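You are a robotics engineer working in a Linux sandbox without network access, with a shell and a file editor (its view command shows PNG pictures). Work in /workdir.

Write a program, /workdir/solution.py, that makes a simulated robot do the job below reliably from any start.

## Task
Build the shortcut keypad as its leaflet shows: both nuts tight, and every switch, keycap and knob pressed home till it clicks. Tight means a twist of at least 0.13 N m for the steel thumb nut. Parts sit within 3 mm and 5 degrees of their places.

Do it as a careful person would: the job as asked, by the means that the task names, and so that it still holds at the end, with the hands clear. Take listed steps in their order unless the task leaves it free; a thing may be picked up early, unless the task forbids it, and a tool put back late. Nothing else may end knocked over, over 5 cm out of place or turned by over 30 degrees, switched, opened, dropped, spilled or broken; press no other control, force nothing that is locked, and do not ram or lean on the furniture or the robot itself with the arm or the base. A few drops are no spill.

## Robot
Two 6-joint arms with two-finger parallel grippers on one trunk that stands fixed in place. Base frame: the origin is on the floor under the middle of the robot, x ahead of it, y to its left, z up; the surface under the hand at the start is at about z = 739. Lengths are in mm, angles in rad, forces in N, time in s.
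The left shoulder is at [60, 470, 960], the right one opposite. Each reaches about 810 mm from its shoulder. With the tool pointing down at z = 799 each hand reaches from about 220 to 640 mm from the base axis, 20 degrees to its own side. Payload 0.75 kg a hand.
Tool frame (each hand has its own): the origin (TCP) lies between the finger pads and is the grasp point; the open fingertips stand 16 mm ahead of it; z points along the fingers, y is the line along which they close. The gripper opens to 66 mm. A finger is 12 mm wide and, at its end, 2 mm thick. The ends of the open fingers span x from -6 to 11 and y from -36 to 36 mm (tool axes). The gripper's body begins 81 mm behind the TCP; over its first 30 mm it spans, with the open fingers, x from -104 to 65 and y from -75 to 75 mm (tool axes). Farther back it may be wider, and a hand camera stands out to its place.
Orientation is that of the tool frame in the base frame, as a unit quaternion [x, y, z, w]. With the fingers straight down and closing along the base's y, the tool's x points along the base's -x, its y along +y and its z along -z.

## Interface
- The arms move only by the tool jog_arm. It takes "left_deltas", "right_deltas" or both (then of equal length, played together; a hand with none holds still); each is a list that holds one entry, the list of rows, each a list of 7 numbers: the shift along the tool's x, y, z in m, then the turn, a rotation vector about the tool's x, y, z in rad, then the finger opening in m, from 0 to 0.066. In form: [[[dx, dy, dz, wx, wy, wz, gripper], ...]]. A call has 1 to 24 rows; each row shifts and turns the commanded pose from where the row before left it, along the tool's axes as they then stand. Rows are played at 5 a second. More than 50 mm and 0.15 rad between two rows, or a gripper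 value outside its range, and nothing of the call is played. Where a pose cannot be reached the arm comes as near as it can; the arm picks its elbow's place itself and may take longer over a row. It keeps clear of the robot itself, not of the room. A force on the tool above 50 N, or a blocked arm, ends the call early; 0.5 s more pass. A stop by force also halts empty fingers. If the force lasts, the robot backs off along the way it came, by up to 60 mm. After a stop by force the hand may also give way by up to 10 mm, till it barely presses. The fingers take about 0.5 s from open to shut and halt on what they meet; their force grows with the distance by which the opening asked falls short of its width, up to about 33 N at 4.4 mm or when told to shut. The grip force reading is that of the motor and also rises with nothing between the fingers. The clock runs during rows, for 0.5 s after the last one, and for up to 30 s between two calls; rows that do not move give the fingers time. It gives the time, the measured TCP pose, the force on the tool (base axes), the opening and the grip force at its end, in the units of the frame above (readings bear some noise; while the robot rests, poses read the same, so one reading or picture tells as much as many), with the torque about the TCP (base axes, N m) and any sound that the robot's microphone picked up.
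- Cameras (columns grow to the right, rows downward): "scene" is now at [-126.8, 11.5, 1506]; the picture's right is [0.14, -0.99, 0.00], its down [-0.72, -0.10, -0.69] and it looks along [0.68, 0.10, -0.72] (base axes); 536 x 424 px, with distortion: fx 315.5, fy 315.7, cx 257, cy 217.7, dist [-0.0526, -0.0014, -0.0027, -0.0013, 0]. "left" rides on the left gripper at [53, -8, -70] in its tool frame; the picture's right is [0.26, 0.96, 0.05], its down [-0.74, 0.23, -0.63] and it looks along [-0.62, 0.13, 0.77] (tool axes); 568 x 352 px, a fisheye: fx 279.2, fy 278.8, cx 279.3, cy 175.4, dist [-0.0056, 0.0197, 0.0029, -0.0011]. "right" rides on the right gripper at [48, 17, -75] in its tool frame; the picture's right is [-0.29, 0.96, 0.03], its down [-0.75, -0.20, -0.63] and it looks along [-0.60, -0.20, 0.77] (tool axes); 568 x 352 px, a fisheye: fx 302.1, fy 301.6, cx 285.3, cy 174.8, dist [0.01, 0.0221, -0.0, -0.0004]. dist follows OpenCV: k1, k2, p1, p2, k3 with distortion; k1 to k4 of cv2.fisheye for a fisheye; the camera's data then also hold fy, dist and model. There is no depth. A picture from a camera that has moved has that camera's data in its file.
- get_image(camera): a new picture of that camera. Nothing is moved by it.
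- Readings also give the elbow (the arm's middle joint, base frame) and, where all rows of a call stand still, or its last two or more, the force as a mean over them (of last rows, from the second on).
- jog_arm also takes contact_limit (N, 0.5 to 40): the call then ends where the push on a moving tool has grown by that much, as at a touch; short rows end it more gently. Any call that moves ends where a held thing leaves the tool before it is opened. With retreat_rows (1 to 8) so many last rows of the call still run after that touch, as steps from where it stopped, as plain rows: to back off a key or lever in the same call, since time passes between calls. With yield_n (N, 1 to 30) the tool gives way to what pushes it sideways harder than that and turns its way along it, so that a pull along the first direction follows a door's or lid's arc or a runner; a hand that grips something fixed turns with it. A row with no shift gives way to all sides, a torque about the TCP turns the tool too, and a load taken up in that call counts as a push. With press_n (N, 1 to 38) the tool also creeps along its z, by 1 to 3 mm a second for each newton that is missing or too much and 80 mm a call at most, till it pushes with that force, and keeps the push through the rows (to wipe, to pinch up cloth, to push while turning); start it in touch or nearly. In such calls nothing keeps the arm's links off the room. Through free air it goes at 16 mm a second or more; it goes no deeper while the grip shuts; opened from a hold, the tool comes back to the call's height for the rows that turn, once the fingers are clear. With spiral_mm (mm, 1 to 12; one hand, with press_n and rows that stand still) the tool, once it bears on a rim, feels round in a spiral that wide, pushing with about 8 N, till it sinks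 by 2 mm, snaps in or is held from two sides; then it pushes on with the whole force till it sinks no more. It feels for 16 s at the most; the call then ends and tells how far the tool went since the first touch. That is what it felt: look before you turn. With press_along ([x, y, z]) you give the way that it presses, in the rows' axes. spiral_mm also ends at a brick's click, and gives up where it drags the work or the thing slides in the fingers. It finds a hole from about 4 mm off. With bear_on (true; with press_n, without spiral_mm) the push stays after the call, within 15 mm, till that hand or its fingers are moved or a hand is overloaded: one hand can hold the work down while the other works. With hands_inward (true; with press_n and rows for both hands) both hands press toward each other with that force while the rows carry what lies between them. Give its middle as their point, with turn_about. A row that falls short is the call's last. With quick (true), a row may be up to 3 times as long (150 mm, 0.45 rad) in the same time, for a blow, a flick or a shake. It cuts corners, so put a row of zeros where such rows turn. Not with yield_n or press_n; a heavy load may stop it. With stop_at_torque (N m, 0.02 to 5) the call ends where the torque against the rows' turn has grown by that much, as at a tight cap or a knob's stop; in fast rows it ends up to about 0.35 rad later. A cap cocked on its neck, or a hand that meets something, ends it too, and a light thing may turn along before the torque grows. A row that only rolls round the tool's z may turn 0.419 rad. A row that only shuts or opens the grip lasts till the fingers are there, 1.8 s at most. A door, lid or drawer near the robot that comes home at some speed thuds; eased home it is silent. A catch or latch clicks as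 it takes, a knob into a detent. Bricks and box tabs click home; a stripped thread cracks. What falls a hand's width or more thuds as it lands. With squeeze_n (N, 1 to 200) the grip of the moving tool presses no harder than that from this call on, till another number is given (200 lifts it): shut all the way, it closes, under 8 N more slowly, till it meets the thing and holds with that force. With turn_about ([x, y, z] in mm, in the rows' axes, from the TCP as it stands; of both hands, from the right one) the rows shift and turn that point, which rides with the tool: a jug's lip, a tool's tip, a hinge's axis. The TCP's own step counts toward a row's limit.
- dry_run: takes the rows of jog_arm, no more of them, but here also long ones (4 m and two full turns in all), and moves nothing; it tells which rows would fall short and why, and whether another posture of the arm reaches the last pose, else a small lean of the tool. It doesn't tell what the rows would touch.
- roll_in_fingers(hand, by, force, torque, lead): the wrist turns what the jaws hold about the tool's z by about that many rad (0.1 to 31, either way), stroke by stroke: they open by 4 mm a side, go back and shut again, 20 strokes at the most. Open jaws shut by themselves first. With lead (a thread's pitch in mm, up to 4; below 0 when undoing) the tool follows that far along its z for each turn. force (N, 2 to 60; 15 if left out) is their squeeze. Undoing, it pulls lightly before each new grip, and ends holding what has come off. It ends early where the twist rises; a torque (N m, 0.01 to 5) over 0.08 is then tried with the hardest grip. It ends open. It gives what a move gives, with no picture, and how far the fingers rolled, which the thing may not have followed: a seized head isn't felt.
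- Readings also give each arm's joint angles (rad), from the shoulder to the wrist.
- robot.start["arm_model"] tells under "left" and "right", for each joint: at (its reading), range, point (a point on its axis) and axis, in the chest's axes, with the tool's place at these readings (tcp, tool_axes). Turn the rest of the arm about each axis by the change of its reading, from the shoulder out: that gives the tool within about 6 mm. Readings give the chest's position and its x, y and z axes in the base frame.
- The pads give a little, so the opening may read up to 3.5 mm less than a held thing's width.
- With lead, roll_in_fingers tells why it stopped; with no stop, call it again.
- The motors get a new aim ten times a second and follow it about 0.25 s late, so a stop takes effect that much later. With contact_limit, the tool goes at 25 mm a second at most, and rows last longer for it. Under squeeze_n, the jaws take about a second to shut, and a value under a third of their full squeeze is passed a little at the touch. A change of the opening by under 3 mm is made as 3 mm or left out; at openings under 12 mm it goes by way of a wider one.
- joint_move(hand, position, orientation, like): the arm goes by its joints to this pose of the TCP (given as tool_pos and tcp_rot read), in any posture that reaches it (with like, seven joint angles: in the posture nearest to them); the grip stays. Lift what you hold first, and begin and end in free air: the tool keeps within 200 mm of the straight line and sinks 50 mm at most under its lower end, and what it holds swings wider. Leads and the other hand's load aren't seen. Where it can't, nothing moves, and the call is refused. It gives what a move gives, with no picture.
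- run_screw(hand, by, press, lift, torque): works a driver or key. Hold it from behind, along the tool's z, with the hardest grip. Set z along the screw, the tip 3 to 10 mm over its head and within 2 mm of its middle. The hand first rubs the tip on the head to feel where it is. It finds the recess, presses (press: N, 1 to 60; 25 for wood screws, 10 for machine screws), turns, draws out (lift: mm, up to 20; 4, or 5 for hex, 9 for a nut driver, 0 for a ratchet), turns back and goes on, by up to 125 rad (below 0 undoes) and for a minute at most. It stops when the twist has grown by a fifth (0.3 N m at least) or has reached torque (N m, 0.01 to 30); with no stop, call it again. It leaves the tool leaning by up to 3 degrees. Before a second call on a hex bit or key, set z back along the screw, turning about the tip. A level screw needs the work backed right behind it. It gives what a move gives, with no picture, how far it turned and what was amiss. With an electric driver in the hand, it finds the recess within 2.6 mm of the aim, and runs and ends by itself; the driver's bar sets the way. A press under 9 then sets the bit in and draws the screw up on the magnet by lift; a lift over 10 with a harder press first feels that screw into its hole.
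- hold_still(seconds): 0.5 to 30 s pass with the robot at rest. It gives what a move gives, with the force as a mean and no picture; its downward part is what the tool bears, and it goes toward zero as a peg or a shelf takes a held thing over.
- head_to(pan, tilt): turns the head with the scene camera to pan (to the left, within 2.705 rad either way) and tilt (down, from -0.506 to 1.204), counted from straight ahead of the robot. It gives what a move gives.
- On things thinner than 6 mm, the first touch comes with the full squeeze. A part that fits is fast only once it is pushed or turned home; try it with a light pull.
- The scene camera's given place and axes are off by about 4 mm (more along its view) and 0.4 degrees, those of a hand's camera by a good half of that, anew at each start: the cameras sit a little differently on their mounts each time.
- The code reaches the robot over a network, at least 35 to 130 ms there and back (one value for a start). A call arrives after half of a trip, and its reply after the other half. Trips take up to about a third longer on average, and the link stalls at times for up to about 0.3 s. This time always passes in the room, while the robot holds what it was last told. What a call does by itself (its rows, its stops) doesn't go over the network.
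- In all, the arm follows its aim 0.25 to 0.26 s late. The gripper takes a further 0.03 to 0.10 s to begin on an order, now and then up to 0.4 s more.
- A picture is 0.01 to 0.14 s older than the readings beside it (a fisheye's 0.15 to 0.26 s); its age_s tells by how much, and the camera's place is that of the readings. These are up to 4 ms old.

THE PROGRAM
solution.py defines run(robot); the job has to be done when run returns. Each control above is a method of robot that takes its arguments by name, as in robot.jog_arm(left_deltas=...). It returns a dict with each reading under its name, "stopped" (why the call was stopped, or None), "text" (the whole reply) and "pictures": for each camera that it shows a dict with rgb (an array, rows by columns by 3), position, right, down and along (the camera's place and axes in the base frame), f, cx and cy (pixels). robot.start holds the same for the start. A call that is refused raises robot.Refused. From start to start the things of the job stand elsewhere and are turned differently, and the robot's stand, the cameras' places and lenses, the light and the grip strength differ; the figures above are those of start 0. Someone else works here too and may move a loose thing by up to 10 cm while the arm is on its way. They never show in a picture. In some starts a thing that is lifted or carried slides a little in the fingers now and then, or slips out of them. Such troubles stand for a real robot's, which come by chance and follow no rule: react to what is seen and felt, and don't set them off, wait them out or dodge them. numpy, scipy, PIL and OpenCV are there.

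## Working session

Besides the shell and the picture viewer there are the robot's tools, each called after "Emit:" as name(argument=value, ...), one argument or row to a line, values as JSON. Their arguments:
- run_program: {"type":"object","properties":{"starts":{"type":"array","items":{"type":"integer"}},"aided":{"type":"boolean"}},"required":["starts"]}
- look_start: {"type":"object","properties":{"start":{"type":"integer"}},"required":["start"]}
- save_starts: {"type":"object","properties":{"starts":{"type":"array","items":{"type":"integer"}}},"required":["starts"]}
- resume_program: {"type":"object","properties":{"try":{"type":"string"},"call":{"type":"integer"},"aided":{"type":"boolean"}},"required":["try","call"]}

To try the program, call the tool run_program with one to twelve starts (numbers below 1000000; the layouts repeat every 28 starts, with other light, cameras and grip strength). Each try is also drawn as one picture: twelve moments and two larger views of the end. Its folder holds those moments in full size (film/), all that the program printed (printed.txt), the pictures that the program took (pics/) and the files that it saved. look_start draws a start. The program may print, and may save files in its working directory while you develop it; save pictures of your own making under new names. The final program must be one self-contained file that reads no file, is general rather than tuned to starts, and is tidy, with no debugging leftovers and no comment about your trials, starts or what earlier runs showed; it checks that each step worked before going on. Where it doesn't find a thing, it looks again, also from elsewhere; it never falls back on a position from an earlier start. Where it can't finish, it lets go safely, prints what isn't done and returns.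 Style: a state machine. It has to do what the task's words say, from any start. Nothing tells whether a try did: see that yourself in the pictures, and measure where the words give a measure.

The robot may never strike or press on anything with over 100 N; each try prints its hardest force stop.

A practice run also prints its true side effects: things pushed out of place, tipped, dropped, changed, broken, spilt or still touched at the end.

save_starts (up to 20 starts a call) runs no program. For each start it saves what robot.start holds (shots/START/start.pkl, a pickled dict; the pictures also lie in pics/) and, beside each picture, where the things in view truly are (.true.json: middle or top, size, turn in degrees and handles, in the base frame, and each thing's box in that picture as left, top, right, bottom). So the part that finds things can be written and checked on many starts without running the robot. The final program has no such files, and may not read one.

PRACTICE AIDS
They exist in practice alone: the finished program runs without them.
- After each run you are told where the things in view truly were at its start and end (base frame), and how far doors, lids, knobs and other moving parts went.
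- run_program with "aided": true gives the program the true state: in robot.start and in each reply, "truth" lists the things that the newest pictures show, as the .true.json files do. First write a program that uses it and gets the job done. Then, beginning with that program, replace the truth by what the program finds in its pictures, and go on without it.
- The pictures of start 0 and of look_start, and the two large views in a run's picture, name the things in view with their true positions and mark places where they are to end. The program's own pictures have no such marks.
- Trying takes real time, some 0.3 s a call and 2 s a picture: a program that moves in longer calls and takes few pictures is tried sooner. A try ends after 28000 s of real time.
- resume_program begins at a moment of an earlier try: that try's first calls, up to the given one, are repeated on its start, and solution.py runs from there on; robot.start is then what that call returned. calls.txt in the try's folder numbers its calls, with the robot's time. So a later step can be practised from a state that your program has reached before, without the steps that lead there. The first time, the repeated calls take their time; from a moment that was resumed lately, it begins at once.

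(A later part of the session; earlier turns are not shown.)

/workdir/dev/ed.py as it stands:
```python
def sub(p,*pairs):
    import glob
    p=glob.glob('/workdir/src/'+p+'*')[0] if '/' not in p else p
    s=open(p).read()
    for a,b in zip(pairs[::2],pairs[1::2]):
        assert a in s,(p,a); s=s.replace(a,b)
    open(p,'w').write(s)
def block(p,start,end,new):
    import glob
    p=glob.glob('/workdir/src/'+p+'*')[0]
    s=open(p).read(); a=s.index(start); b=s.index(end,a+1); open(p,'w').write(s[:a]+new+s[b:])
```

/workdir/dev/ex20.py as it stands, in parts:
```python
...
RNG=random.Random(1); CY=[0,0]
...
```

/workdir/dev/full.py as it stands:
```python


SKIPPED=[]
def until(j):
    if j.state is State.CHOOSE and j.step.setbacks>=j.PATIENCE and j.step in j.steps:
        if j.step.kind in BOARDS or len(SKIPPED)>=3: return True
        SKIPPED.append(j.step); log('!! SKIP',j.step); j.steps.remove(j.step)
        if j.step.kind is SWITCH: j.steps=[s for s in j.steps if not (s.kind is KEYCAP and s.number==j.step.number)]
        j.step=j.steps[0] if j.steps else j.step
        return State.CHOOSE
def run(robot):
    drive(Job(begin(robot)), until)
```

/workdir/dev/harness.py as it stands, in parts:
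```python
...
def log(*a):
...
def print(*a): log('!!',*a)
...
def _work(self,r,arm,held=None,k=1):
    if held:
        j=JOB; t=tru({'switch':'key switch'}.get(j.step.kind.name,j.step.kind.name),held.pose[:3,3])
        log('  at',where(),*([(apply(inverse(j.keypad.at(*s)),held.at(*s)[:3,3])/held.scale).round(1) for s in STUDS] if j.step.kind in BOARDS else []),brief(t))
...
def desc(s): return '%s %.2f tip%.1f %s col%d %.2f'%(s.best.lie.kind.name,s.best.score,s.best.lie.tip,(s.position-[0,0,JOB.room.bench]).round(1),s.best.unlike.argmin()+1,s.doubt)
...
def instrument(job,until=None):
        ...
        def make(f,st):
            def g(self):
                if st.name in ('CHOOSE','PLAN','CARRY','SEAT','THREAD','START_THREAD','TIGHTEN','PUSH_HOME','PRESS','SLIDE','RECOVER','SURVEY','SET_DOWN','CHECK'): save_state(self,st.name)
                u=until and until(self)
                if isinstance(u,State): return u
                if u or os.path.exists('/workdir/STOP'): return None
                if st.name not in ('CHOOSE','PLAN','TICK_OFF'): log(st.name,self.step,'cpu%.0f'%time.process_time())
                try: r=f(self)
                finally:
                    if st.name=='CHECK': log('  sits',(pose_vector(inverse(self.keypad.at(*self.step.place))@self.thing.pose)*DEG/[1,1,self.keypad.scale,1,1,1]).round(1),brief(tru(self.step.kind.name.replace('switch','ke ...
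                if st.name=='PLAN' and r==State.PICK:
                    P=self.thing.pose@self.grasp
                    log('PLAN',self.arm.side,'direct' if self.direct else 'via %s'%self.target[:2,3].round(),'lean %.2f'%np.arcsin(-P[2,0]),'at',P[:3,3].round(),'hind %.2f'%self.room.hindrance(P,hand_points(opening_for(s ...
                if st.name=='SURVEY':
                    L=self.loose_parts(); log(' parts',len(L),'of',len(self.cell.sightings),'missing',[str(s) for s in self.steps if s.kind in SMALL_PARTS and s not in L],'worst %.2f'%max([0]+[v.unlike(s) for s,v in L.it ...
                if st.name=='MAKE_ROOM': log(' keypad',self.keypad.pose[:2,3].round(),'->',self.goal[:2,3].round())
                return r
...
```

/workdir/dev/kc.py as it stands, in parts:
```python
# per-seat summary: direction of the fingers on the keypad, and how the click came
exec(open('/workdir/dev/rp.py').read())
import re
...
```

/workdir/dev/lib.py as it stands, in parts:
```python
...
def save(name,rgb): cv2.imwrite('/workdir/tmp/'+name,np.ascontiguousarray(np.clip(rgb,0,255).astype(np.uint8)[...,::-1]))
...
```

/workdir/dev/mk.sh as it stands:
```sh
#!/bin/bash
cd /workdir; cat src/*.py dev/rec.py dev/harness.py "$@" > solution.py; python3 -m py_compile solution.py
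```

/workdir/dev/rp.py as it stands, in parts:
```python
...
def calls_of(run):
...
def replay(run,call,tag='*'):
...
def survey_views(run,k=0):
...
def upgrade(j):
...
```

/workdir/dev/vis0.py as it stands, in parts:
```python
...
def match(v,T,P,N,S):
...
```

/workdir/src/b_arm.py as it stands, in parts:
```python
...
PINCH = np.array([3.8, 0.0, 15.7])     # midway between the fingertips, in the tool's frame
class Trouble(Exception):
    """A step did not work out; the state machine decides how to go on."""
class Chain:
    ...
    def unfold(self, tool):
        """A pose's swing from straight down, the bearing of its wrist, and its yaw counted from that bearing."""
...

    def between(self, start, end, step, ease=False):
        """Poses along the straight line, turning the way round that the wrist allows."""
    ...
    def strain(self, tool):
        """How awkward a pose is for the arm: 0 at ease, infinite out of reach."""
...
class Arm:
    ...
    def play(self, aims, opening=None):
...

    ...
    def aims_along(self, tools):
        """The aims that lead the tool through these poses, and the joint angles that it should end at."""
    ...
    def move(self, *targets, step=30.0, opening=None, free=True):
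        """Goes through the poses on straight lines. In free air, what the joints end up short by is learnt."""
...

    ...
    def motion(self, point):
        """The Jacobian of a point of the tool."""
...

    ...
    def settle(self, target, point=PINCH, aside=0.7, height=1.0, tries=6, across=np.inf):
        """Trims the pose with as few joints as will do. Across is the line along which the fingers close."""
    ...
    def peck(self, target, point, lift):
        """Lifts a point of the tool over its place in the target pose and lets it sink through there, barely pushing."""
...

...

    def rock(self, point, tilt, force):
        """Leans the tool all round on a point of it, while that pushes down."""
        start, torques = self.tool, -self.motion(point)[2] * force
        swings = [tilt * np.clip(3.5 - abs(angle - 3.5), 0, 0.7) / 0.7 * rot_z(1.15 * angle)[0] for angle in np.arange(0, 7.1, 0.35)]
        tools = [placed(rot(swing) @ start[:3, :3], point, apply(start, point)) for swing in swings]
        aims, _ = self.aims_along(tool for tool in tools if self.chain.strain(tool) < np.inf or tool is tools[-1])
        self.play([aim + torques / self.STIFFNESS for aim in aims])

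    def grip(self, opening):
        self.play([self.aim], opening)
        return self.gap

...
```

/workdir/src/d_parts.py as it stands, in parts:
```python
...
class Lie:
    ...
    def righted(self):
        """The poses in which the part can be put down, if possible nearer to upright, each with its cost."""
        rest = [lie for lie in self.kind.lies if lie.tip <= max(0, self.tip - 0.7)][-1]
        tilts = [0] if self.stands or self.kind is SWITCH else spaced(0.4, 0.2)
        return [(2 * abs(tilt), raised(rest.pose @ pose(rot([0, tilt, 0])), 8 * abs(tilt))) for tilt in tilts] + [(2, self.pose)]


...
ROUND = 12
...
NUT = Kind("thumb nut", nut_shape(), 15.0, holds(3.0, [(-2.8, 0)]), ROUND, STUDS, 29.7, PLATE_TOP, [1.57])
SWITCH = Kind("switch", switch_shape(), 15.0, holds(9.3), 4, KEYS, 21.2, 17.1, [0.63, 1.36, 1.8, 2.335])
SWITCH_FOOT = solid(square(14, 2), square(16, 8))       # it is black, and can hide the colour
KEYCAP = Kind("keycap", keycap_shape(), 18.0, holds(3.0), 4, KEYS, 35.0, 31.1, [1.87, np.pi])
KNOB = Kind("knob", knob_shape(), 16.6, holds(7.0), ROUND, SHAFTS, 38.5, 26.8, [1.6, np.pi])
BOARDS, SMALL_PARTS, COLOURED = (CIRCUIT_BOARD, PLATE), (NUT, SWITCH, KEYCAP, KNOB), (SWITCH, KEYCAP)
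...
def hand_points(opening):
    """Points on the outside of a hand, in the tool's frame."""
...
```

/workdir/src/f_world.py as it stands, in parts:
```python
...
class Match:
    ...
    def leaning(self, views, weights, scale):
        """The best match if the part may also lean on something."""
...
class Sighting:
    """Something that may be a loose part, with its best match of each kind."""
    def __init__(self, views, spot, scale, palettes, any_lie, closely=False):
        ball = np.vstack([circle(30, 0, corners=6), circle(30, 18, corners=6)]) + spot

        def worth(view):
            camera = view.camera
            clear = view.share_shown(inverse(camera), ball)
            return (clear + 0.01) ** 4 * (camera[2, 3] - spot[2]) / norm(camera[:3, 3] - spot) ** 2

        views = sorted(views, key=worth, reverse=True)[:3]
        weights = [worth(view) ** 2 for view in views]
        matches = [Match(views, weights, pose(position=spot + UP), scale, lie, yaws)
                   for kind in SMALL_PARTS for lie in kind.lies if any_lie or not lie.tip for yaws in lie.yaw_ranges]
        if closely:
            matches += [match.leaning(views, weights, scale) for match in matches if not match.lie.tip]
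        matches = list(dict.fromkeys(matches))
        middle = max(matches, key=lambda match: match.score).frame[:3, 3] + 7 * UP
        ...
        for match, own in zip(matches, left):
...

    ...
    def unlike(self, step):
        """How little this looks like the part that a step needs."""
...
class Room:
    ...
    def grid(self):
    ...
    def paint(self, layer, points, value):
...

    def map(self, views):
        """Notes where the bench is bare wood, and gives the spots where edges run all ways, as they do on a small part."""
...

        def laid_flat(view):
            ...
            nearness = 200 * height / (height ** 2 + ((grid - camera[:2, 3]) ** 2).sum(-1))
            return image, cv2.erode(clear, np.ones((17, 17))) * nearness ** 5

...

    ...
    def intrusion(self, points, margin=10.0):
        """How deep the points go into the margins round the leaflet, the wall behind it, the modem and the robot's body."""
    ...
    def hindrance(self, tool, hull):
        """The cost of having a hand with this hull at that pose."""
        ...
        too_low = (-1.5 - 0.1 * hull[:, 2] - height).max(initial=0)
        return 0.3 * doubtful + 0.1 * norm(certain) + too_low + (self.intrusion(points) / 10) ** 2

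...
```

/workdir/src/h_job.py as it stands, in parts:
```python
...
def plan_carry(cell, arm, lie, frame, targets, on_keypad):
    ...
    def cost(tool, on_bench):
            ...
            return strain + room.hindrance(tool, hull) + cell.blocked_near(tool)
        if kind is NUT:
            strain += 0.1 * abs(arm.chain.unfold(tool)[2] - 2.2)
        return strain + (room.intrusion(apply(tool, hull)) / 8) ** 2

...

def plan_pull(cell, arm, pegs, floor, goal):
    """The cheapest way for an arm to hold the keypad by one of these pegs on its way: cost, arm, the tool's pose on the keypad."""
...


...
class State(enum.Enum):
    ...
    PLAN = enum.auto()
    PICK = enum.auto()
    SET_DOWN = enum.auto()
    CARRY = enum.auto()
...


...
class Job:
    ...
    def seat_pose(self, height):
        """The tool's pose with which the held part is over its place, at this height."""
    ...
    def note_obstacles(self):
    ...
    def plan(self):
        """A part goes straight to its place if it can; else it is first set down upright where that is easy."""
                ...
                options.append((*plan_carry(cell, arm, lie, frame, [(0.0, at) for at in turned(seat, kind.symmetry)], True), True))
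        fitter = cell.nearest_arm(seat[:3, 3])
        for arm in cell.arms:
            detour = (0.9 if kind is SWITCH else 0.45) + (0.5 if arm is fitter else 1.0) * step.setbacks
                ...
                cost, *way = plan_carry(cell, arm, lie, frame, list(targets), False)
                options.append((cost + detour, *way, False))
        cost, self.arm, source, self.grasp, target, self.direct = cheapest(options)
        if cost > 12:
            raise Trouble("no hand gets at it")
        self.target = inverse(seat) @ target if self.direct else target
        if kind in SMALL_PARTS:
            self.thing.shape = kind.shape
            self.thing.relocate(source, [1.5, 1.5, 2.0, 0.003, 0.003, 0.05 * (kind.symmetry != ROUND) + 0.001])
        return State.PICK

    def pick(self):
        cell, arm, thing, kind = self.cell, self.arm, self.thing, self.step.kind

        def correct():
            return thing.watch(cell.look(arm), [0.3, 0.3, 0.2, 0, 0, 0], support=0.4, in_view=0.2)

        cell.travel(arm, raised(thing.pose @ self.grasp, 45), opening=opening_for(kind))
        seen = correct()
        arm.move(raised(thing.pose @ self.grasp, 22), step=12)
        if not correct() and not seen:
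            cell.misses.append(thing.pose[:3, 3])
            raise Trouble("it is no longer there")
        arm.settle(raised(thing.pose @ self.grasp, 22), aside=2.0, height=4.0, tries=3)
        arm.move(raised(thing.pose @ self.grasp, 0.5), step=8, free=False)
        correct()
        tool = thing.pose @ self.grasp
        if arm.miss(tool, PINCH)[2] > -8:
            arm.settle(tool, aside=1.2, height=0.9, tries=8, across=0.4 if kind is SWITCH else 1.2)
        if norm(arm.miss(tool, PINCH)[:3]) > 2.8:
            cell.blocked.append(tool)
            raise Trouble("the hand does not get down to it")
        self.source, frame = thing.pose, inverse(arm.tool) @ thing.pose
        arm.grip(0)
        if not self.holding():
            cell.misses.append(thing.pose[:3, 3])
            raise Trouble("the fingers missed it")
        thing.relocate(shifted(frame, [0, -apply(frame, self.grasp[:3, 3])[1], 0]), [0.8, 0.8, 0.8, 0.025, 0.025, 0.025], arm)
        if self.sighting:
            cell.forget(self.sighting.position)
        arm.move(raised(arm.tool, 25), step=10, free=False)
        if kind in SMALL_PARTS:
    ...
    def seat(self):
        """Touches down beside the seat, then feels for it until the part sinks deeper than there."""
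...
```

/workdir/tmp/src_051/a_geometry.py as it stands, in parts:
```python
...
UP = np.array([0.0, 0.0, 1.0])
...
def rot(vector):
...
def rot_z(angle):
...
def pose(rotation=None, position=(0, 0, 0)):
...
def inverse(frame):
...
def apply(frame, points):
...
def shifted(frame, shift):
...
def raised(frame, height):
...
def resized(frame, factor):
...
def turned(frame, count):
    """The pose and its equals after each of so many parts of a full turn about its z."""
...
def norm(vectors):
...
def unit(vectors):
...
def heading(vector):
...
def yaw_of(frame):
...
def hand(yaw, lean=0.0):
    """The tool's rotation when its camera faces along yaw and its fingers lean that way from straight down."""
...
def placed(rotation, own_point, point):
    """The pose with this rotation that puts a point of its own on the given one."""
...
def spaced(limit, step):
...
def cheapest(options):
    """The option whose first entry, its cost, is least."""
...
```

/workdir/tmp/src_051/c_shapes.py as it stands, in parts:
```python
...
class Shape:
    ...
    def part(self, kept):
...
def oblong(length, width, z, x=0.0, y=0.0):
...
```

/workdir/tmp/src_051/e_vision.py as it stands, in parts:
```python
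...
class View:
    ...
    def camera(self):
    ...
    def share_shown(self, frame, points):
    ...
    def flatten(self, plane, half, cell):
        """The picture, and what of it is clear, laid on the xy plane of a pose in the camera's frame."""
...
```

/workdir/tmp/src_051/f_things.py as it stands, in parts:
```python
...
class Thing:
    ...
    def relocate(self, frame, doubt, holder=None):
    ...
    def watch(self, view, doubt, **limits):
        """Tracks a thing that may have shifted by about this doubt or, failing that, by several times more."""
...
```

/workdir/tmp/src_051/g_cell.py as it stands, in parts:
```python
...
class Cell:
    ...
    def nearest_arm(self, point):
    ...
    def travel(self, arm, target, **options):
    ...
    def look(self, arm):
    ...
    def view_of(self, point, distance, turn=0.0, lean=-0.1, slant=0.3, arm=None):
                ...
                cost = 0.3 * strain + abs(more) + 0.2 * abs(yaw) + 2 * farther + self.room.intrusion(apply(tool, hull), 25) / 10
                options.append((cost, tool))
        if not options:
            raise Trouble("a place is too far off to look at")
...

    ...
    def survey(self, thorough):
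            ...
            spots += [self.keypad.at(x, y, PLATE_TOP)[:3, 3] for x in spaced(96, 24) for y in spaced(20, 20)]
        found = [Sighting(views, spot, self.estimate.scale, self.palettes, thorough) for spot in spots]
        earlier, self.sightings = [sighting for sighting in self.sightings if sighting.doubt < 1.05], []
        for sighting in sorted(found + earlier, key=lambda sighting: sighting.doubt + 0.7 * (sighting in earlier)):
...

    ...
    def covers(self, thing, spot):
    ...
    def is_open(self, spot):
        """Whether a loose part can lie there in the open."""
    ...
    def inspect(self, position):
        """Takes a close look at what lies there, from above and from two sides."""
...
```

View /workdir/tmp/m.png

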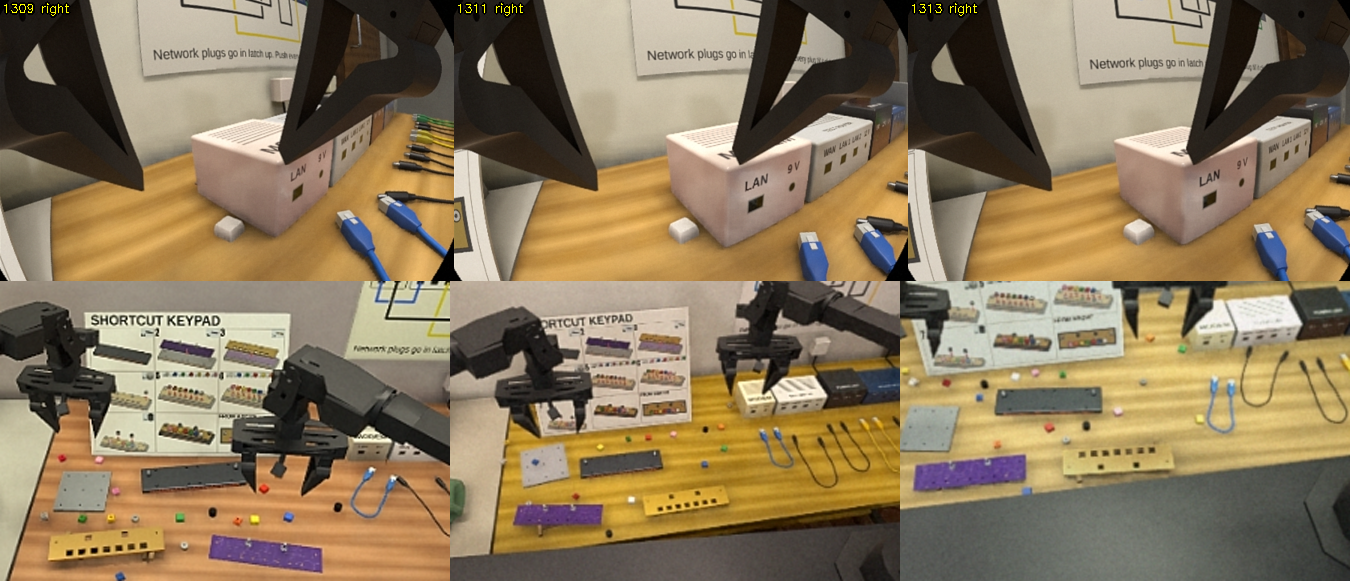

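```bash
cd /workdir && cat > tmp/t.py <<'E'
exec(open('/workdir/dev/rp.py').read())
j=upgrade(replay('051_start56',1313,'PLAN')); c=j.cell; r=j.room; arm=c.arms[1]; j.note_obstacles()
m=j.sighting.matches[KEYCAP]; F=m.frame; P=builtins.print
P('cap',F[:3,3].round(1),np.degrees(yaw_of(F)),'in modem',apply(inverse(r.modem),F[:3,3]).round(1),np.degrees(yaw_of(r.modem)),'reach',arm.chain.reach, 'bearing',np.degrees(heading(F[:3,3]-arm.chain.shoulder)))
for op in (31,25,0):
  hull=hand_points(op); o=[]
  for yaw in np.arange(-1.6,1.61,0.1):
    for lean in np.arange(0,1.3,0.05):
      for roll in (0,np.pi/2,-np.pi/2) if op==0 else (0,):
        T=placed(hand(yaw,lean)@rot_z(roll),PINCH+[3.5*(roll==0),0,0],F[:3,3]+(3 if op else 9.5)*UP); s=arm.chain.strain(T)
        if s<np.inf: o.append((round(r.intrusion(apply(T,hull),40)/2-20,1),round(s,2),round(r.hindrance(T,hull),1),round(np.degrees(yaw)),round(lean,2),round(roll,1)))
  P(op,[tuple(map(float,x)) for x in sorted(o)[:6]])
E
python3 tmp/t.py; sed -n 1,119p src/b_arm.py | grep -n -A12 "def pulled_in\|^def hand" ; grep -n -A4 "^def hand(" src/*.py; ls -d runs/*start40 runs/*start12 runs/*start28
```

```text
cap [ 710.9 -219.7  737.2] 16.483462640304158 in modem [-59.7 -23.   -0.2] -83.15922659258516 reach 593.5862414488711 bearing 21.032606257528517
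31 [(6.6, 0.28, 13.5, -11.0, 1.0, 0.0), (7.0, 0.29, 8.9, -11.0, 0.95, 0.0), (8.0, 0.35, 7.4, -11.0, 0.9, 0.0), (8.6, 0.48, 8.0, -11.0, 0.85, 0.0), (9.0, 0.05, 11.1, -6.0, 0.95, 0.0), (9.1, 0.67, 8.6, -11.0, 0.8, 0.0)]
25 [(4.2, 0.28, 11.4, -11.0, 1.0, 0.0), (4.7, 0.29, 6.7, -11.0, 0.95, 0.0), (5.2, 0.35, 4.7, -11.0, 0.9, 0.0), (6.4, 0.48, 5.7, -11.0, 0.85, 0.0), (6.8, 0.05, 8.7, -6.0, 0.95, 0.0), (7.2, 0.07, 6.5, -6.0, 0.9, 0.0)]
0 [(-10.7, 0.22, 13.8, -11.0, 1.0, -1.6), (-9.9, 0.21, 8.2, -11.0, 0.95, -1.6), (-9.1, 0.26, 2.7, -11.0, 0.9, -1.6), (-8.2, 0.36, 0.0, -11.0, 0.85, -1.6), (-7.3, 0.52, 0.0, -11.0, 0.8, -1.6), (-6.6, 0.02, 8.3, -6.0, 0.95, -1.6)]
114:    def pulled_in(self, tool):
115-        """The pose, shifted level toward the shoulder if it is too far out."""
116-        wrist = self.to_wrist(tool)
117-        excess = norm(wrist[:2]) - np.sqrt((self.reach + 3) ** 2 - wrist[2] ** 2)
118-        return shifted(tool, -unit(wrist * [1, 1, 0]) * max(excess, 0))
119-
src/a_geometry.py:105:def hand(yaw, lean=0.0):
src/a_geometry.py-106-    """The tool's rotation when its camera faces along yaw and its fingers lean that way from straight down."""
src/a_geometry.py-107-    return rot_z(yaw) @ rot([0.0, -lean, 0.0]) @ TOOL_DOWN
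src/a_geometry.py-108-
src/a_geometry.py-109-
runs/013_start12
runs/035_start28
runs/038_start40
runs/043_start28
runs/044_start28
runs/044_start40
runs/045_start28
runs/046_start28
```

```bash
cd /workdir && python3 - <<'E'
exec(open('/workdir/dev/rp.py').read())
C=calls_of('044_start40')
for t in C[0][2]['truth']:
    if 'key switch' in t['name']: builtins.print(t['name'],t['centre'],t['tilt'])
j,V=survey_views('044_start40',0); upgrade(j)
p=np.array([592,261,j.room.bench+8]); builtins.print(j.room.bench,apply(inverse(j.room.leaflet),p),j.room.leaflet_width,j.room.leaflet[:3,3],np.degrees(yaw_of(j.room.leaflet)))
V=[v for v in V if v.share_shown(inverse(v.camera),p[None])]; V.sort(key=lambda v:norm(v.camera[:3,3]-p)); ims=[]
for v in V[:6]:
    q=apply(inverse(v.camera),p); z=unit(q); up=v.camera[:3,:3].T@UP; x=unit(np.cross(z,up))
    im,_=v.flatten(pose(np.stack([x,np.cross(z,x),z],1),q),(110,110),120/220); im=np.ascontiguousarray(im.clip(0,255).astype(np.uint8)); cv2.putText(im,'%d d%d'%(v.n,norm(q)),(2,12),0,0.45,(255,0,0)); ims.append(im)
save('m.png',grid(ims,6))
E
grep -h "PLAN" runs/048*/out.txt runs/051*/out.txt | awk '{h=$NF; if (h>0.8) print}' | cut -c1-100
```

```text
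green key switch [540.0, 14.0, 736.0] 0
yellow key switch [555.0, 354.0, 736.0] 0
red key switch [360.0, 152.0, 736.0] 0
blue key switch [474.0, 265.0, 742.0] 0
pink key switch [617.0, 305.0, 736.0] 0
white key switch [489.0, 353.0, 736.0] 0
731.3684306806496 [-218.98    9.65  -14.96] 438.2501153402002 [585.78  41.39 738.29] -86.98258355711776
1076 t1681 PLAN left direct lean 0.10 at [534. 446. 753.] hind 1.45
965 t1568 PLAN left direct lean -0.70 at [211. -15. 752.] hind 1.15
1320 t2152 PLAN right via [ 390. -441.] lean -0.70 at [ 212. -226.  746.] hind 1.15
855 t1428 PLAN left direct lean 0.50 at [641. 306. 764.] hind 2.27
998 t1663 PLAN left direct lean -0.20 at [566. 423. 761.] hind 1.02
1729 t2942 PLAN left via [358.  44.] lean -0.50 at [585. 419. 754.] hind 1.51
```

View /workdir/tmp/m.png

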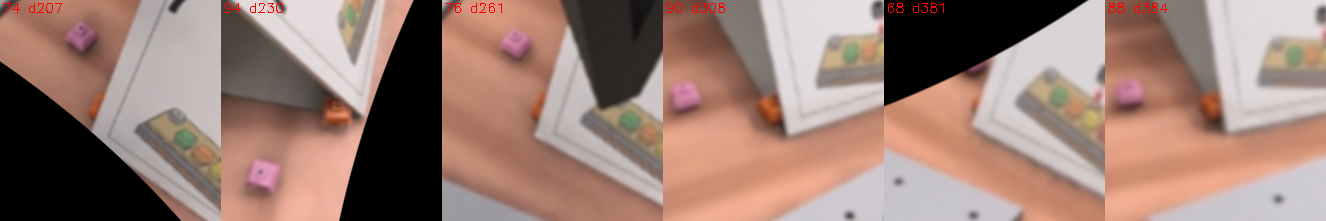

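```bash
cd /workdir && cat > tmp/e.py <<'E'
exec(open('dev/ed.py').read())
sub('f_world','''    def map(self, views):''','''    def shade(self, eye):
        """The outline of what the leaflet hides from there, half way up a small part."""
        rise = 0.9 * (eye[2] - self.bench)
        rays = apply(self.leaflet, oblong(self.leaflet_width, rise, 0, y=rise / 2)) - eye
        return (eye + rays * (self.bench + 9 - eye[2]) / rays[:, 2:])[:, :2].astype(np.float32)

    def hides(self, spot, eye, margin=0.0):
        return cv2.pointPolygonTest(self.shade(eye), spot[:2].tolist(), True) > -margin

    def map(self, views):''',
'''            return image, cv2.erode(clear, np.ones((17, 17))) * nearness ** 5''','''            return image, self.paint(cv2.erode(clear, np.ones((17, 17))), self.shade(camera[:3, 3]), 0) * nearness ** 5''',
'''        return 0.3 * doubtful + 0.1 * norm(certain) + too_low + (self.intrusion(points) / 10) ** 2''',
'''        fixtures = (self.intrusion(points) / 10) ** 2 + 0.6 * self.intrusion(points[hull[:, 2] > 0], 3)
        return 0.3 * doubtful + 0.1 * norm(certain) + too_low + fixtures''',
'''            matches += [match.leaning(views, weights, scale) for match in matches if not match.lie.tip]
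''','''            likeliest = sorted(matches, key=lambda match: match.score)[-4:]
            matches += [match.leaning(views, weights, scale) for match in matches if not match.lie.tip or match in likeliest]
''')
sub('g_cell','''                options.append((cost, tool))
''','''                options.append((cost + sum(self.room.hides(point, apply(tool, eye), margin) for margin in (0, 8)) / 2, tool))
''','''        found = [Sighting(views, spot, self.estimate.scale, self.palettes, thorough) for spot in spots]
''','''        eyes = {view: view.camera[:3, 3] for view in views}
        found = [Sighting([view for view in views if not room.hides(spot, eyes[view])] or views, spot, self.estimate.scale,
                          self.palettes, thorough) for spot in spots]
''')
sub('d_parts','[1.87, np.pi])','[0.7, 1.87, np.pi])','''        tilts = [0] if self.stands or self.kind is SWITCH else spaced(0.4, 0.2)
''','''        tilts = [0] if self.stands or self.kind in COLOURED else spaced(0.4, 0.2)
''')
sub('h_job','''        if kind is NUT:
            strain += 0.1 * abs(arm.chain.unfold(tool)[2] - 2.2)
''','''        if kind is NUT:         # the wrist must have room to turn it
            strain += 0.1 * abs(arm.chain.unfold(tool)[2] - 2.2)
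        if kind is KEYCAP:      # a finger barely fits between two of them
            strain += 0.5 * abs(tool[:3, 1] @ cell.keypad.pose[:3, 0])
''','''def plan_pull(''','''def plan_drag(cell, arm, top):
    """The cheapest way to draw a part into the open by the shut fingertips on its top: cost, the tool's pose, the shift."""
    shut, wide, bearing = hand_points(0), hand_points(35), heading(top - arm.chain.shoulder)

    def cost(tool, hull):
        strain = arm.chain.strain(tool)
        return strain + (strain < np.inf and cell.room.hindrance(tool, hull))

    turns = [hand(bearing + yaw, lean) @ rot_z(roll)
             for yaw, lean, roll in itertools.product(spaced(1.5, 0.15), np.arange(0, 1, 0.06), spaced(np.pi / 2, np.pi / 2))]
    tools = [placed(turn, PINCH - [np.clip(25 * turn[2, 0], -4.5, 4.5), 0, 0], top) for turn in turns]
    reaching, tool = cheapest((cost(tool, shut) + tool[2, 2] + 1, tool) for tool in tools)
    shift = min((50 * turn[:3, 0] for turn in turned(pose(), ROUND)),
                key=lambda shift: sum(cost(shifted(tool, share * shift), wide) for share in (0.3, 0.6, 1)) + shift @ tool[:3, 2] / 50)
    return reaching, tool, shift


def plan_pull(''','''    PICK = enum.auto()
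''','''    DRAG = enum.auto()
    PICK = enum.auto()
''','''                options.append((cost + detour, *way, False))
        cost, self.arm, source, self.grasp, target, self.direct = cheapest(options)
        if cost > 12:
            raise Trouble("no hand gets at it")
        self.target = inverse(seat) @ target if self.direct else target
        if kind in SMALL_PARTS:
            self.thing.shape = kind.shape
            self.thing.relocate(source, [1.5, 1.5, 2.0, 0.003, 0.003, 0.05 * (kind.symmetry != ROUND) + 0.001])
        return State.PICK
''','''                options.append((cost + detour, *way, False))
                least = min(least, cost)
        _, self.arm, source, self.grasp, target, self.direct = cheapest(options)
        if kind in SMALL_PARTS:
            self.thing.shape = kind.shape
            self.thing.relocate(frame @ resized(lie.pose, self.keypad.scale) if source is None else source,
                                [1.5, 1.5, 2.0, 0.003, 0.003, 0.05 * (kind.symmetry != ROUND) + 0.001])
            if least > 4 + 0.5 * step.setbacks and not cell.covers(self.keypad, frame[:3, 3]):
                return State.DRAG
        if least > 12:
            raise Trouble("no hand gets at it")
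        self.target = inverse(seat) @ target if self.direct else target
        return State.PICK

    def drag(self):
        """Draws a part that the open fingers can't get round into the open."""
        cell, thing = self.cell, self.thing
        arm = self.arm = cell.nearest_arm(thing.pose[:3, 3])

        def top():
            points = apply(thing.pose, thing.shape.points * thing.scale)
            return points[points[:, 2] > points[:, 2].max() - 2.5].mean(0)

        cost, tool, shift = plan_drag(cell, arm, top())
        if cost > 10:
            raise Trouble("no hand gets at it")
        turn, point = tool[:3, :3], apply(inverse(tool), top())
        cell.travel(arm, placed(turn, point + 25 * UP, top() + 8 * UP), opening=30)
        thing.watch(cell.look(arm), [0.3, 0.3, 0.2, 0, 0, 0], support=0.4, in_view=0.2)
        arm.grip(0)
        tool = placed(turn, point, top())
        arm.move(raised(tool, 5), step=6, free=False)
        arm.settle(raised(tool, 4), point, 0.8, 1.5)
        arm.peck(tool, point, 3)
        arm.rub(point, arm.chain.between(tool, shifted(tool, shift), 3), 5)
        position = apply(arm.tool, point)
        arm.move(raised(arm.tool, 35), step=10, free=False)
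        cell.inspect(self.sighting.position)
        cell.inspect(position)
        self.step.setbacks += 1
        return State.CHOOSE
''','''        fitter = cell.nearest_arm(seat[:3, 3])
''','''        fitter, least = cell.nearest_arm(seat[:3, 3]), min((option[0] for option in options), default=np.inf)
''')
block('b_arm','    def rock(self','    def grip(self','''    def rub(self, point, tools, force):
        """Goes through the poses while a point of the tool pushes down."""
        self.play(self.aims_along(tools)[0] - self.motion(point)[2] * force / self.STIFFNESS)

    def rock(self, point, tilt, force):
        """Leans the tool all round on a point of it, while that pushes down."""
        start = self.tool
        swings = [tilt * np.clip(3.5 - abs(angle - 3.5), 0, 0.7) / 0.7 * rot_z(1.15 * angle)[0] for angle in np.arange(0, 7.1, 0.35)]
        tools = [placed(rot(swing) @ start[:3, :3], point, apply(start, point)) for swing in swings]
        self.rub(point, [tool for tool in tools if self.chain.strain(tool) < np.inf or tool is tools[-1]], force)

''')
E
python3 tmp/e.py; cat > tmp/t.py <<'E'
exec(open('/workdir/dev/rp.py').read())
P=builtins.print
for run in ('044_start40','038_start40'):
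  for k in (0,1):
    try: j,V=survey_views(run,k); upgrade(j)
    except Exception as e: P(run,k,e); continue
    r=j.room; p=np.array([592,261,r.bench]); spots=r.map(V); near=[s for s in spots if norm(s-p[:2])<25]; P(run,k,len(spots),near)
    for s in near:
        s=np.r_[s,r.bench]; S=Sighting([v for v in V if not r.hides(s,v.camera[:3,3])] or V,s,j.keypad.scale,j.cell.palettes,False); P(j.cell.is_open(s),desc(S),S.matches[SWITCH].unlike.round(2))
j=upgrade(replay('051_start56',1313,'PLAN')); t=time.time(); P(j.plan()); c,T,s=plan_drag(j.cell,j.cell.arms[1],j.thing.pose[:3,3]+9*UP); P(c,T.round(2),s,time.time()-t)
E
python3 tmp/t.py
```

```text
044_start40 0 162 [array([593.75, 260.  ])]
True switch 0.33 tip0.0 [589.2 262.5   2.4] col2 1.23 [2.99 1.23 2.   1.88 2.85 1.66 2.73]
044_start40 1 133 [array([580.  , 261.25]), array([597.5 , 261.25])]
True switch 0.22 tip0.0 [591.7 262.2  -3.7] col2 1.35 [3.31 1.35 2.34 2.04 3.17 2.08 3.07]
True switch 0.23 tip0.0 [587.6 264.8   1.5] col2 1.19 [3.41 1.19 2.41 1.85 3.21 2.17 3.26]
038_start40 0 list index out of range
038_start40 1 list index out of range
State.DRAG
0.41124158141443956 [[  -0.08   -0.67    0.74  699.56]
 [  -1.      0.06   -0.06 -214.96]
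 [  -0.     -0.74   -0.67  756.8 ]
 [   0.      0.      0.      1.  ]] [-50.   0.   0.] 0.22604131698608398
```

```bash
cd /workdir && cat > dev/stress.py <<'E'
import random
_until=until
def until(j):
    global RNG
    if 'RNG' not in globals(): RNG=random.Random(os.getcwd())
    if j.state is State.CARRY and j.step.kind in SMALL_PARTS and j.step.setbacks<2 and not getattr(j.step,'dropped',0) and RNG.random()<0.4:
        j.step.dropped=1; T=j.seat_pose(j.step.kind.rim+RNG.uniform(15,45)); d=(j.arm.tool-T)[:3,3]*[1,1,0]
        j.cell.travel(j.arm,shifted(T,unit(d)*min(norm(d),max(0,RNG.uniform(-20,110)))))
        j.arm.grip(j.arm.gap+8); j.arm.grip(0)
        raise Trouble('## DROP')
    return _until(j)
E
python3 - <<'E'
s=open('dev/harness.py').read()
s=s.replace("if st.name=='MAKE_ROOM':","if st.name=='TICK_OFF' and self.step.setbacks>0.6: log('!! done',self.step,self.step.setbacks)\n                if st.name=='MAKE_ROOM':").replace("'SET_DOWN','CHECK')","'SET_DOWN','CHECK','DRAG')")
open('dev/harness.py','w').write(s)
E
python3 dev/smoke.py 051_start52 2>&1 | grep -i -B3 -A12 "Traceback" | head -40; dev/mk.sh dev/full.py dev/stress.py; cp -r src tmp/src_053
```

```text
(no output)
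```

Emit:
run_program(
  starts=[56,68,58,59,60,61],
  aided=true,
)

```text
start 56: the program ran to its end; ended at 1982 s after 1170 calls; force stops 0; side effects: the hand isn't clear of kp switch orange; picture: runs/053_start56/film.png
truly, at the start (base frame, mm): keypad base middle [575.0, 106.0, 753.0], turned -76.0 degrees; keypad circuit board middle [401.0, -58.0, 749.0], turned -91.0 degrees; switch plate middle [367.0, 244.0, 762.0], turned -75.0 degrees; steel thumb nut middle [446.0, 207.0, 744.0], turned 48.0 degrees; steel thumb nut middle [393.0, 99.0, 744.0], turned -71.0 degrees; pink key switch middle [510.0, 263.0, 748.0], turned -145.0 degrees; orange key switch middle [465.0, 1.0, 748.0], turned -21.0 degrees; yellow key switch middle [437.0, 255.0, 748.0], turned 15.0 degrees; red key switch middle [591.0, 410.0, 748.0], turned 41.0 degrees; green key switch middle [428.0, 313.0, 748.0], turned -95.0 degrees; blue key switch middle [308.0, 205.0, 748.0], turned -52.0 degrees; white key switch middle [424.0, 392.0, 748.0], turned 22.0 degrees; pink keycap middle [600.0, 325.0, 744.0], turned 82.0 degrees; orange keycap middle [612.0, -80.0, 744.0], turned 96.0 degrees; yellow keycap middle [476.0, -33.0, 744.0], turned 4.0 degrees; red keycap middle [565.0, -49.0, 744.0], turned -130.0 degrees
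truly, at the end (base frame, mm):

start 68: the program ran to its end; ended at 3803 s after 2108 calls; force stops 1, the hardest at 50 N; side effects: the hand isn't clear of kp switch white; picture: runs/053_start68/film.png
truly, at the start (base frame, mm): keypad base middle [455.0, 37.0, 742.0], turned -86.0 degrees; keypad circuit board middle [310.0, 190.0, 747.0], turned -94.0 degrees; switch plate middle [322.0, -120.0, 740.0], turned -85.0 degrees; steel thumb nut middle [656.0, -302.0, 732.0], turned 126.0 degrees; steel thumb nut middle [348.0, 267.0, 732.0], turned 89.0 degrees; green key switch middle [540.0, 15.0, 736.0], turned -168.0 degrees; yellow key switch middle [555.0, 354.0, 736.0], turned 112.0 degrees; red key switch middle [360.0, 152.0, 736.0], turned 42.0 degrees; blue key switch middle [474.0, 265.0, 742.0], turned 57.0 degrees; pink key switch middle [617.0, 305.0, 736.0], turned -91.0 degrees; green keycap middle [486.0, -251.0, 732.0], turned 65.0 degrees; orange keycap middle [567.0, -258.0, 732.0], turned 89.0 degrees; yellow keycap middle [518.0, 94.0, 732.0], turned -51.0 degrees; red keycap middle [545.0, -43.0, 732.0], turned 89.0 degrees; blue keycap middle [436.0, -187.0, 732.0], turned 176.0 degrees; pink keycap middle [550.0, -115.0, 732.0], turned -117.0 degrees
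truly, at the end (base frame, mm): keypad base middle [394.0, 60.0, 742.0], turned -94.0 degrees; keypad circuit board middle [393.0, 61.0, 755.0], turned -94.0 degrees; switch plate middle [393.0, 60.0, 749.0], turned -94.0 degrees; orange key switch middle [588.0, 263.0, 739.0], turned 14.0 degrees; white key switch middle [404.0, -253.0, 735.0], turned -61.0 degrees; green keycap middle [486.0, -251.0, 732.0], turned 65.0 degrees; orange keycap middle [567.0, -258.0, 732.0], turned 89.0 degrees; yellow keycap middle [518.0, 94.0, 732.0], turned -51.0 degrees; blue keycap middle [436.0, -187.0, 732.0], turned 176.0 degrees; pink keycap middle [550.0, -115.0, 732.0], turned -117.0 degrees; black knob middle [559.0, -210.0, 735.0], turned -110.0 degrees; board rest middle [323.0, -120.0, 733.0], turned -84.0 degrees; green shorts middle [340.0, 521.0, 758.0], its own corners (two of the hem, then the upper outer ends) [[295.0, 549.0, 729.0], [333.0, 440.0, 729.0], [377.0, 481.0, 731.0], [395.0, 517.0, 729.0]], the middle of its top edge [451.0, 505.0, 747.0], 23% lying open; blue network lead middle [451.0, -399.0, 731.0]; blue network plug middle [523.0, -372.0, 734.0], turned -86.0 degrees; power lead middle [400.0, -493.0, 730.0]

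start 58: the program did not end by itself; ended at 1229 s after 788 calls; force stops 0; side effects: kp switch pink is still touched; picture: runs/053_start58/film.png
truly, at the start (base frame, mm): keypad base middle [531.0, 34.0, 744.0], turned -92.0 degrees; keypad circuit board middle [365.0, 137.0, 749.0], turned -90.0 degrees; switch plate middle [425.0, -112.0, 743.0], turned -91.0 degrees; steel thumb nut middle [530.0, -259.0, 734.0], turned -25.0 degrees; steel thumb nut middle [414.0, -268.0, 734.0], turned -9.0 degrees; pink key switch middle [545.0, 203.0, 744.0], turned 163.0 degrees; orange key switch middle [640.0, 169.0, 738.0], turned 19.0 degrees; yellow key switch middle [663.0, 277.0, 738.0], turned 9.0 degrees; red key switch middle [448.0, 88.0, 738.0], turned 126.0 degrees; green key switch middle [376.0, 283.0, 738.0], turned 161.0 degrees; blue key switch middle [452.0, 321.0, 738.0], turned -96.0 degrees; white key switch middle [524.0, 298.0, 744.0], turned -60.0 degrees; pink keycap middle [347.0, -247.0, 734.0], turned -11.0 degrees; orange keycap middle [446.0, 143.0, 734.0], turned 147.0 degrees; yellow keycap middle [560.0, -235.0, 734.0], turned -66.0 degrees; red keycap middle [545.0, -194.0, 734.0], turned 89.0 degrees
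truly, at the end (base frame, mm): keypad base middle [480.0, 1.0, 744.0], turned -92.0 degrees; keypad circuit board middle [480.0, 1.0, 758.0], turned -92.0 degrees; switch plate middle [480.0, 1.0, 752.0], turned -92.0 degrees; pink key switch middle [536.0, 167.0, 761.0], turned 99.0 degrees; orange key switch middle [640.0, 169.0, 738.0], turned 19.0 degrees; yellow key switch middle [663.0, 277.0, 738.0], turned 9.0 degrees; pink keycap middle [347.0, -247.0, 734.0], turned -11.0 degrees; yellow keycap middle [560.0, -235.0, 734.0], turned -66.0 degrees; blue keycap middle [383.0, -349.0, 734.0], turned 119.0 degrees; white keycap middle [337.0, -193.0, 734.0], turned -38.0 degrees; black knob middle [599.0, -137.0, 737.0], turned -4.0 degrees; switch rack middle [533.0, 242.0, 733.0], turned -112.0 degrees; board rest middle [376.0, 121.0, 734.0], turned -96.0 degrees; power lead middle [462.0, -497.0, 732.0]; blue network plug middle [505.0, -445.0, 735.0], turned -162.0 degrees; keypad leaflet middle [761.0, 20.0, 865.0], turned -92.0 degrees

start 59: the program ran to its end; ended at 5199 s after 2878 calls; force stops 0; side effects: none; picture: runs/053_start59/film.png
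truly, at the start (base frame, mm): keypad base middle [469.0, -45.0, 740.0], turned 96.0 degrees; keypad circuit board middle [330.0, 227.0, 745.0], turned -82.0 degrees; switch plate middle [315.0, -3.0, 738.0], turned 90.0 degrees; steel thumb nut middle [266.0, 269.0, 730.0], turned 94.0 degrees; steel thumb nut middle [555.0, -6.0, 730.0], turned 0.0 degrees; blue key switch middle [282.0, 371.0, 734.0], turned 10.0 degrees; orange key switch middle [498.0, 132.0, 734.0], turned -144.0 degrees; yellow key switch middle [417.0, 172.0, 734.0], turned -31.0 degrees; green key switch middle [275.0, 136.0, 734.0], turned 149.0 degrees; pink key switch middle [383.0, 294.0, 734.0], turned 92.0 degrees; white key switch middle [508.0, 275.0, 740.0], turned -118.0 degrees; blue keycap middle [451.0, -220.0, 730.0], turned 46.0 degrees; orange keycap middle [430.0, 117.0, 730.0], turned -164.0 degrees; yellow keycap middle [298.0, -139.0, 730.0], turned 127.0 degrees; green keycap middle [356.0, -183.0, 730.0], turned -122.0 degrees; pink keycap middle [527.0, 88.0, 730.0], turned 16.0 degrees
truly, at the end (base frame, mm): keypad base middle [454.0, -23.0, 740.0], turned 95.0 degrees; keypad circuit board middle [455.0, -23.0, 753.0], turned 95.0 degrees; switch plate middle [455.0, -23.0, 747.0], turned 95.0 degrees; steel thumb nut middle [435.0, 69.0, 754.0], turned 120.0 degrees; steel thumb nut middle [451.0, -118.0, 754.0], turned 180.0 degrees; blue key switch middle [475.0, -90.0, 751.0], turned -175.0 degrees; orange key switch middle [473.0, -67.0, 751.0], turned -85.0 degrees; yellow key switch middle [497.0, 170.0, 734.0], turned 167.0 degrees; green key switch middle [470.0, -22.0, 751.0], turned -85.0 degrees; pink key switch middle [467.0, 0.0, 754.0],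 turned -158.0 degrees; red key switch middle [466.0, 23.0, 751.0], turned -85.0 degrees; white key switch middle [464.0, 45.0, 751.0], turned 4.0 degrees; blue keycap middle [475.0, -90.0, 760.0], turned -85.0 degrees; orange keycap middle [399.0, -128.0, 734.0], turned 156.0 degrees; yellow keycap middle [298.0, -139.0, 730.0], turned 127.0 degrees; green keycap middle [470.0, -22.0, 760.0], turned -176.0 degrees

start 60: the program ran to its end; ended at 2759 s after 1781 calls; force stops 0; side effects: none; picture: runs/053_start60/film.png
truly, at the start (base frame, mm): keypad base middle [475.0, -86.0, 752.0], turned -95.0 degrees; keypad circuit board middle [287.0, -186.0, 747.0], turned 77.0 degrees; switch plate middle [338.0, 82.0, 759.0], turned -93.0 degrees; steel thumb nut middle [473.0, -448.0, 742.0], turned 71.0 degrees; steel thumb nut middle [362.0, -318.0, 742.0], turned 114.0 degrees; blue key switch middle [543.0, -18.0, 746.0], turned 152.0 degrees; orange key switch middle [569.0, 216.0, 746.0], turned -75.0 degrees; yellow key switch middle [542.0, 44.0, 746.0], turned -130.0 degrees; green key switch middle [617.0, 163.0, 746.0], turned -44.0 degrees; pink key switch middle [435.0, 184.0, 752.0], turned 89.0 degrees; red key switch middle [555.0, 88.0, 746.0], turned 128.0 degrees; white key switch middle [281.0, 98.0, 746.0], turned -23.0 degrees; blue keycap middle [370.0, -84.0, 742.0], turned -64.0 degrees; orange keycap middle [539.0, -87.0, 742.0], turned 169.0 degrees; yellow keycap middle [382.0, -151.0, 742.0], turned -127.0 degrees; green keycap middle [402.0, -264.0, 742.0], turned 149.0 degrees
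truly, at the end (base frame, mm): keypad base middle [417.0, -35.0, 752.0], turned -93.0 degrees; keypad circuit board middle [417.0, -36.0, 766.0], turned -92.0 degrees; switch plate middle [417.0, -36.0, 760.0], turned -92.0 degrees; steel thumb nut middle [424.0, -134.0, 767.0], turned -106.0 degrees; steel thumb nut middle [433.0, 62.0, 767.0], turned -72.0 degrees; yellow key switch middle [402.0, -12.0, 763.0], turned 178.0 degrees; green key switch middle [401.0, -35.0, 763.0], turned -92.0 degrees; pink key switch middle [400.0, -59.0, 763.0], turned 88.0 degrees; red key switch middle [399.0, -82.0, 763.0], turned 88.0 degrees; white key switch middle [398.0, -105.0, 763.0], turned -2.0 degrees; blue keycap middle [404.0, 35.0, 774.0], turned -93.0 degrees; orange keycap middle [403.0, 12.0, 774.0], turned -93.0 degrees; yellow keycap middle [402.0, -12.0, 774.0], turned -2.0 degrees; green keycap middle [401.0, -35.0, 774.0], turned -2.0 degrees; pink keycap middle [400.0, -59.0, 774.0], turned 88.0 degrees; red keycap middle [399.0, -82.0, 774.0], turned -92.0 degrees

start 61: the program ran to its end; ended at 3264 s after 1990 calls; force stops 0; side effects: none; picture: runs/053_start61/film.png
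truly, at the start (base frame, mm): keypad base middle [502.0, 78.0, 755.0], turned -74.0 degrees; keypad circuit board middle [366.0, -99.0, 751.0], turned 100.0 degrees; switch plate middle [313.0, 185.0, 762.0], turned -81.0 degrees; steel thumb nut middle [477.0, -75.0, 745.0], turned 101.0 degrees; steel thumb nut middle [429.0, 37.0, 745.0], turned -140.0 degrees; green key switch middle [597.0, 378.0, 749.0], turned -74.0 degrees; orange key switch middle [349.0, 308.0, 749.0], turned 137.0 degrees; yellow key switch middle [492.0, 279.0, 756.0], turned -127.0 degrees; red key switch middle [319.0, 352.0, 749.0], turned 132.0 degrees; blue key switch middle [359.0, 248.0, 749.0], turned -68.0 degrees; pink key switch middle [417.0, 198.0, 749.0], turned -58.0 degrees; white key switch middle [383.0, 114.0, 749.0], turned 74.0 degrees; green keycap middle [461.0, -269.0, 745.0], turned -53.0 degrees; orange keycap middle [506.0, -154.0, 745.0], turned 129.0 degrees; yellow keycap middle [602.0, -164.0, 745.0], turned -177.0 degrees; red keycap middle [301.0, -73.0, 745.0], turned -170.0 degrees
truly, at the end (base frame, mm): keypad base middle [438.0, 22.0, 755.0], turned -93.0 degrees; keypad circuit board middle [437.0, 21.0, 769.0], turned -93.0 degrees; switch plate middle [438.0, 22.0, 763.0], turned -92.0 degrees; steel thumb nut middle [445.0, -77.0, 770.0], turned -29.0 degrees; steel thumb nut middle [454.0, 119.0, 770.0], turned 129.0 degrees; red key switch middle [422.0, 22.0, 767.0], turned -92.0 degrees; blue key switch middle [421.0, -1.0, 767.0], turned -92.0 degrees; pink key switch middle [420.0, -25.0, 767.0], turned 88.0 degrees; white key switch middle [419.0, -48.0, 767.0], turned 88.0 degrees; green keycap middle [425.0, 93.0, 777.0],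 turned -92.0 degrees; orange keycap middle [424.0, 69.0, 777.0], turned 87.0 degrees; yellow keycap middle [423.0, 46.0, 777.0], turned -92.0 degrees; red keycap middle [422.0, 22.0, 777.0], turned 178.0 degrees; blue keycap middle [421.0, -1.0, 777.0], turned 178.0 degrees; pink keycap middle [420.0, -25.0, 777.0], turned 178.0 degrees; white keycap middle [419.0, -48.0, 777.0], turned 178.0 degrees
```

```bash
cd /workdir; for s in 56 68 58 59 60 61; do echo == $s; grep '!!' runs/053_start$s/out.txt | cut -d' ' -f1,4- | cut -c1-90; done; tail -5 runs/053_start58/out.txt; tail -5 runs/053_start58/printed.txt; tail -8 runs/053_start56/out.txt; tail -8 runs/053_start68/out.txt
```

```text
== 56
292 circuit board: the keypad did not come along
345 done circuit board 1
503 thumb nut 1: ## DROP
549 thumb nut 1: it does not sit at its place
580 thumb nut 1: the keypad is not where it was
628 thumb nut 1: the keypad is not where it was
679 thumb nut 1: the keypad is not where it was
730 thumb nut 1: the keypad is not where it was
778 thumb nut 1: the keypad is not where it was
827 thumb nut 1: the keypad is not where it was
856 SKIP thumb nut 1
876 thumb nut 2: ## DROP
927 thumb nut 2: it does not sit at its place
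1090 done thumb nut 2 2.5
1146 switch 2: ## DROP
1170 CRASH Traceback (most recent call last):
== 68
125 circuit board: it does not sit at its place
171 done circuit board 1
451 thumb nut 1: ## DROP
630 done thumb nut 1 1.5
841 thumb nut 2: the hand does not get down to it
1260 done thumb nut 2 8.0
1431 switch 2: the left arm was stopped: stopped in row 3 (left hand): the force on the to
1456 switch 2: it did not click
1482 switch 2: it did not click
1576 switch 2: it does not sink into its seat
1673 switch 2: it did not click
1703 switch 2: it did not click
1769 switch 2: it did not click
1795 switch 2: it did not click
1807 SKIP switch 2
1839 done switch 3 1.5
1978 switch 7: ## DROP
2108 CRASH Traceback (most recent call last):
== 58
699 switch 1: ## DROP
== 59
697 switch 2: it did not click
722 switch 2: it did not click
788 done switch 2 2.5
1348 SKIP switch 3
1418 switch 5: ## DROP
1683 switch 5: the hand does not get down to it
1910 SKIP switch 5
2084 keycap 2: ## DROP
2342 keycap 2: it did not click
2370 keycap 2: it did not click
2516 SKIP keycap 2
2671 knob 1: ## DROP
2720 done knob 1 1
2740 knob 2: ## DROP
2875 done knob 2 3.0
== 60
671 switch 1: ## DROP
775 done switch 1 2.5
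965 done switch 4 1.5
987 switch 5: ## DROP
1034 done switch 5 1
1184 keycap 3: ## DROP
1285 done keycap 3 3.0
1368 keycap 6: ## DROP
1437 done keycap 6 1.5
1456 keycap 7: ## DROP
1498 done keycap 7 1
1567 knob 2: ## DROP
1626 knob 2: it does not sit at its place
1659 knob 2: the hand does not get down to it
1778 done knob 2 4.0
== 61
614 switch 2: ## DROP
745 done switch 2 3.0
764 switch 3: ## DROP
808 done switch 3 1
861 switch 5: ## DROP
998 done switch 5 3.0
1151 done switch 7 1.0
1285 keycap 2: ## DROP
1361 done keycap 2 1.5
1411 keycap 3: ## DROP
1569 done keycap 3 4.0
1634 keycap 5: ## DROP
1803 done keycap 5 3.5
1825 keycap 6: ## DROP
1887 done keycap 6 1
769 t1204 PLAN left via [445. 163.] lean 0.05 at [536. 170. 753.] hind 0.31
769 t1204 PICK switch 1 cpu261
773 t1215    move left [536. 170. 775.] miss [ 1.7 -0.7  4.1]
785 t1227    unsettled [-0.49  0.06 -0.84 -0.  ]
786 t1228    gap 13.9
           ~~~~~~~~^^^^^^^^^^^^^^^^^^^^^^^^^^^^^^^^^^^^^^^^^^^^
    nn = _nx.indices(size, typ)
    res = empty((N,) + dimensions, dtype=dtype)
numpy._core._exceptions._ArrayMemoryError: Unable to allocate 23.0 GiB for an array with shape (2, 13715, 112639) and data type int64

1170 t1981 END
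           ~~~~~~~~^^^^^^^^^^^^^^^^^^^^^^^^^^^^^^^^^^^^^^^^^^^^
    nn = _nx.indices(size, typ)
    res = empty((N,) + dimensions, dtype=dtype)
numpy._core._exceptions._ArrayMemoryError: Unable to allocate 8.50 GiB for an array with shape (2, 10075, 56611) and data type int64

2108 t3803 END
```

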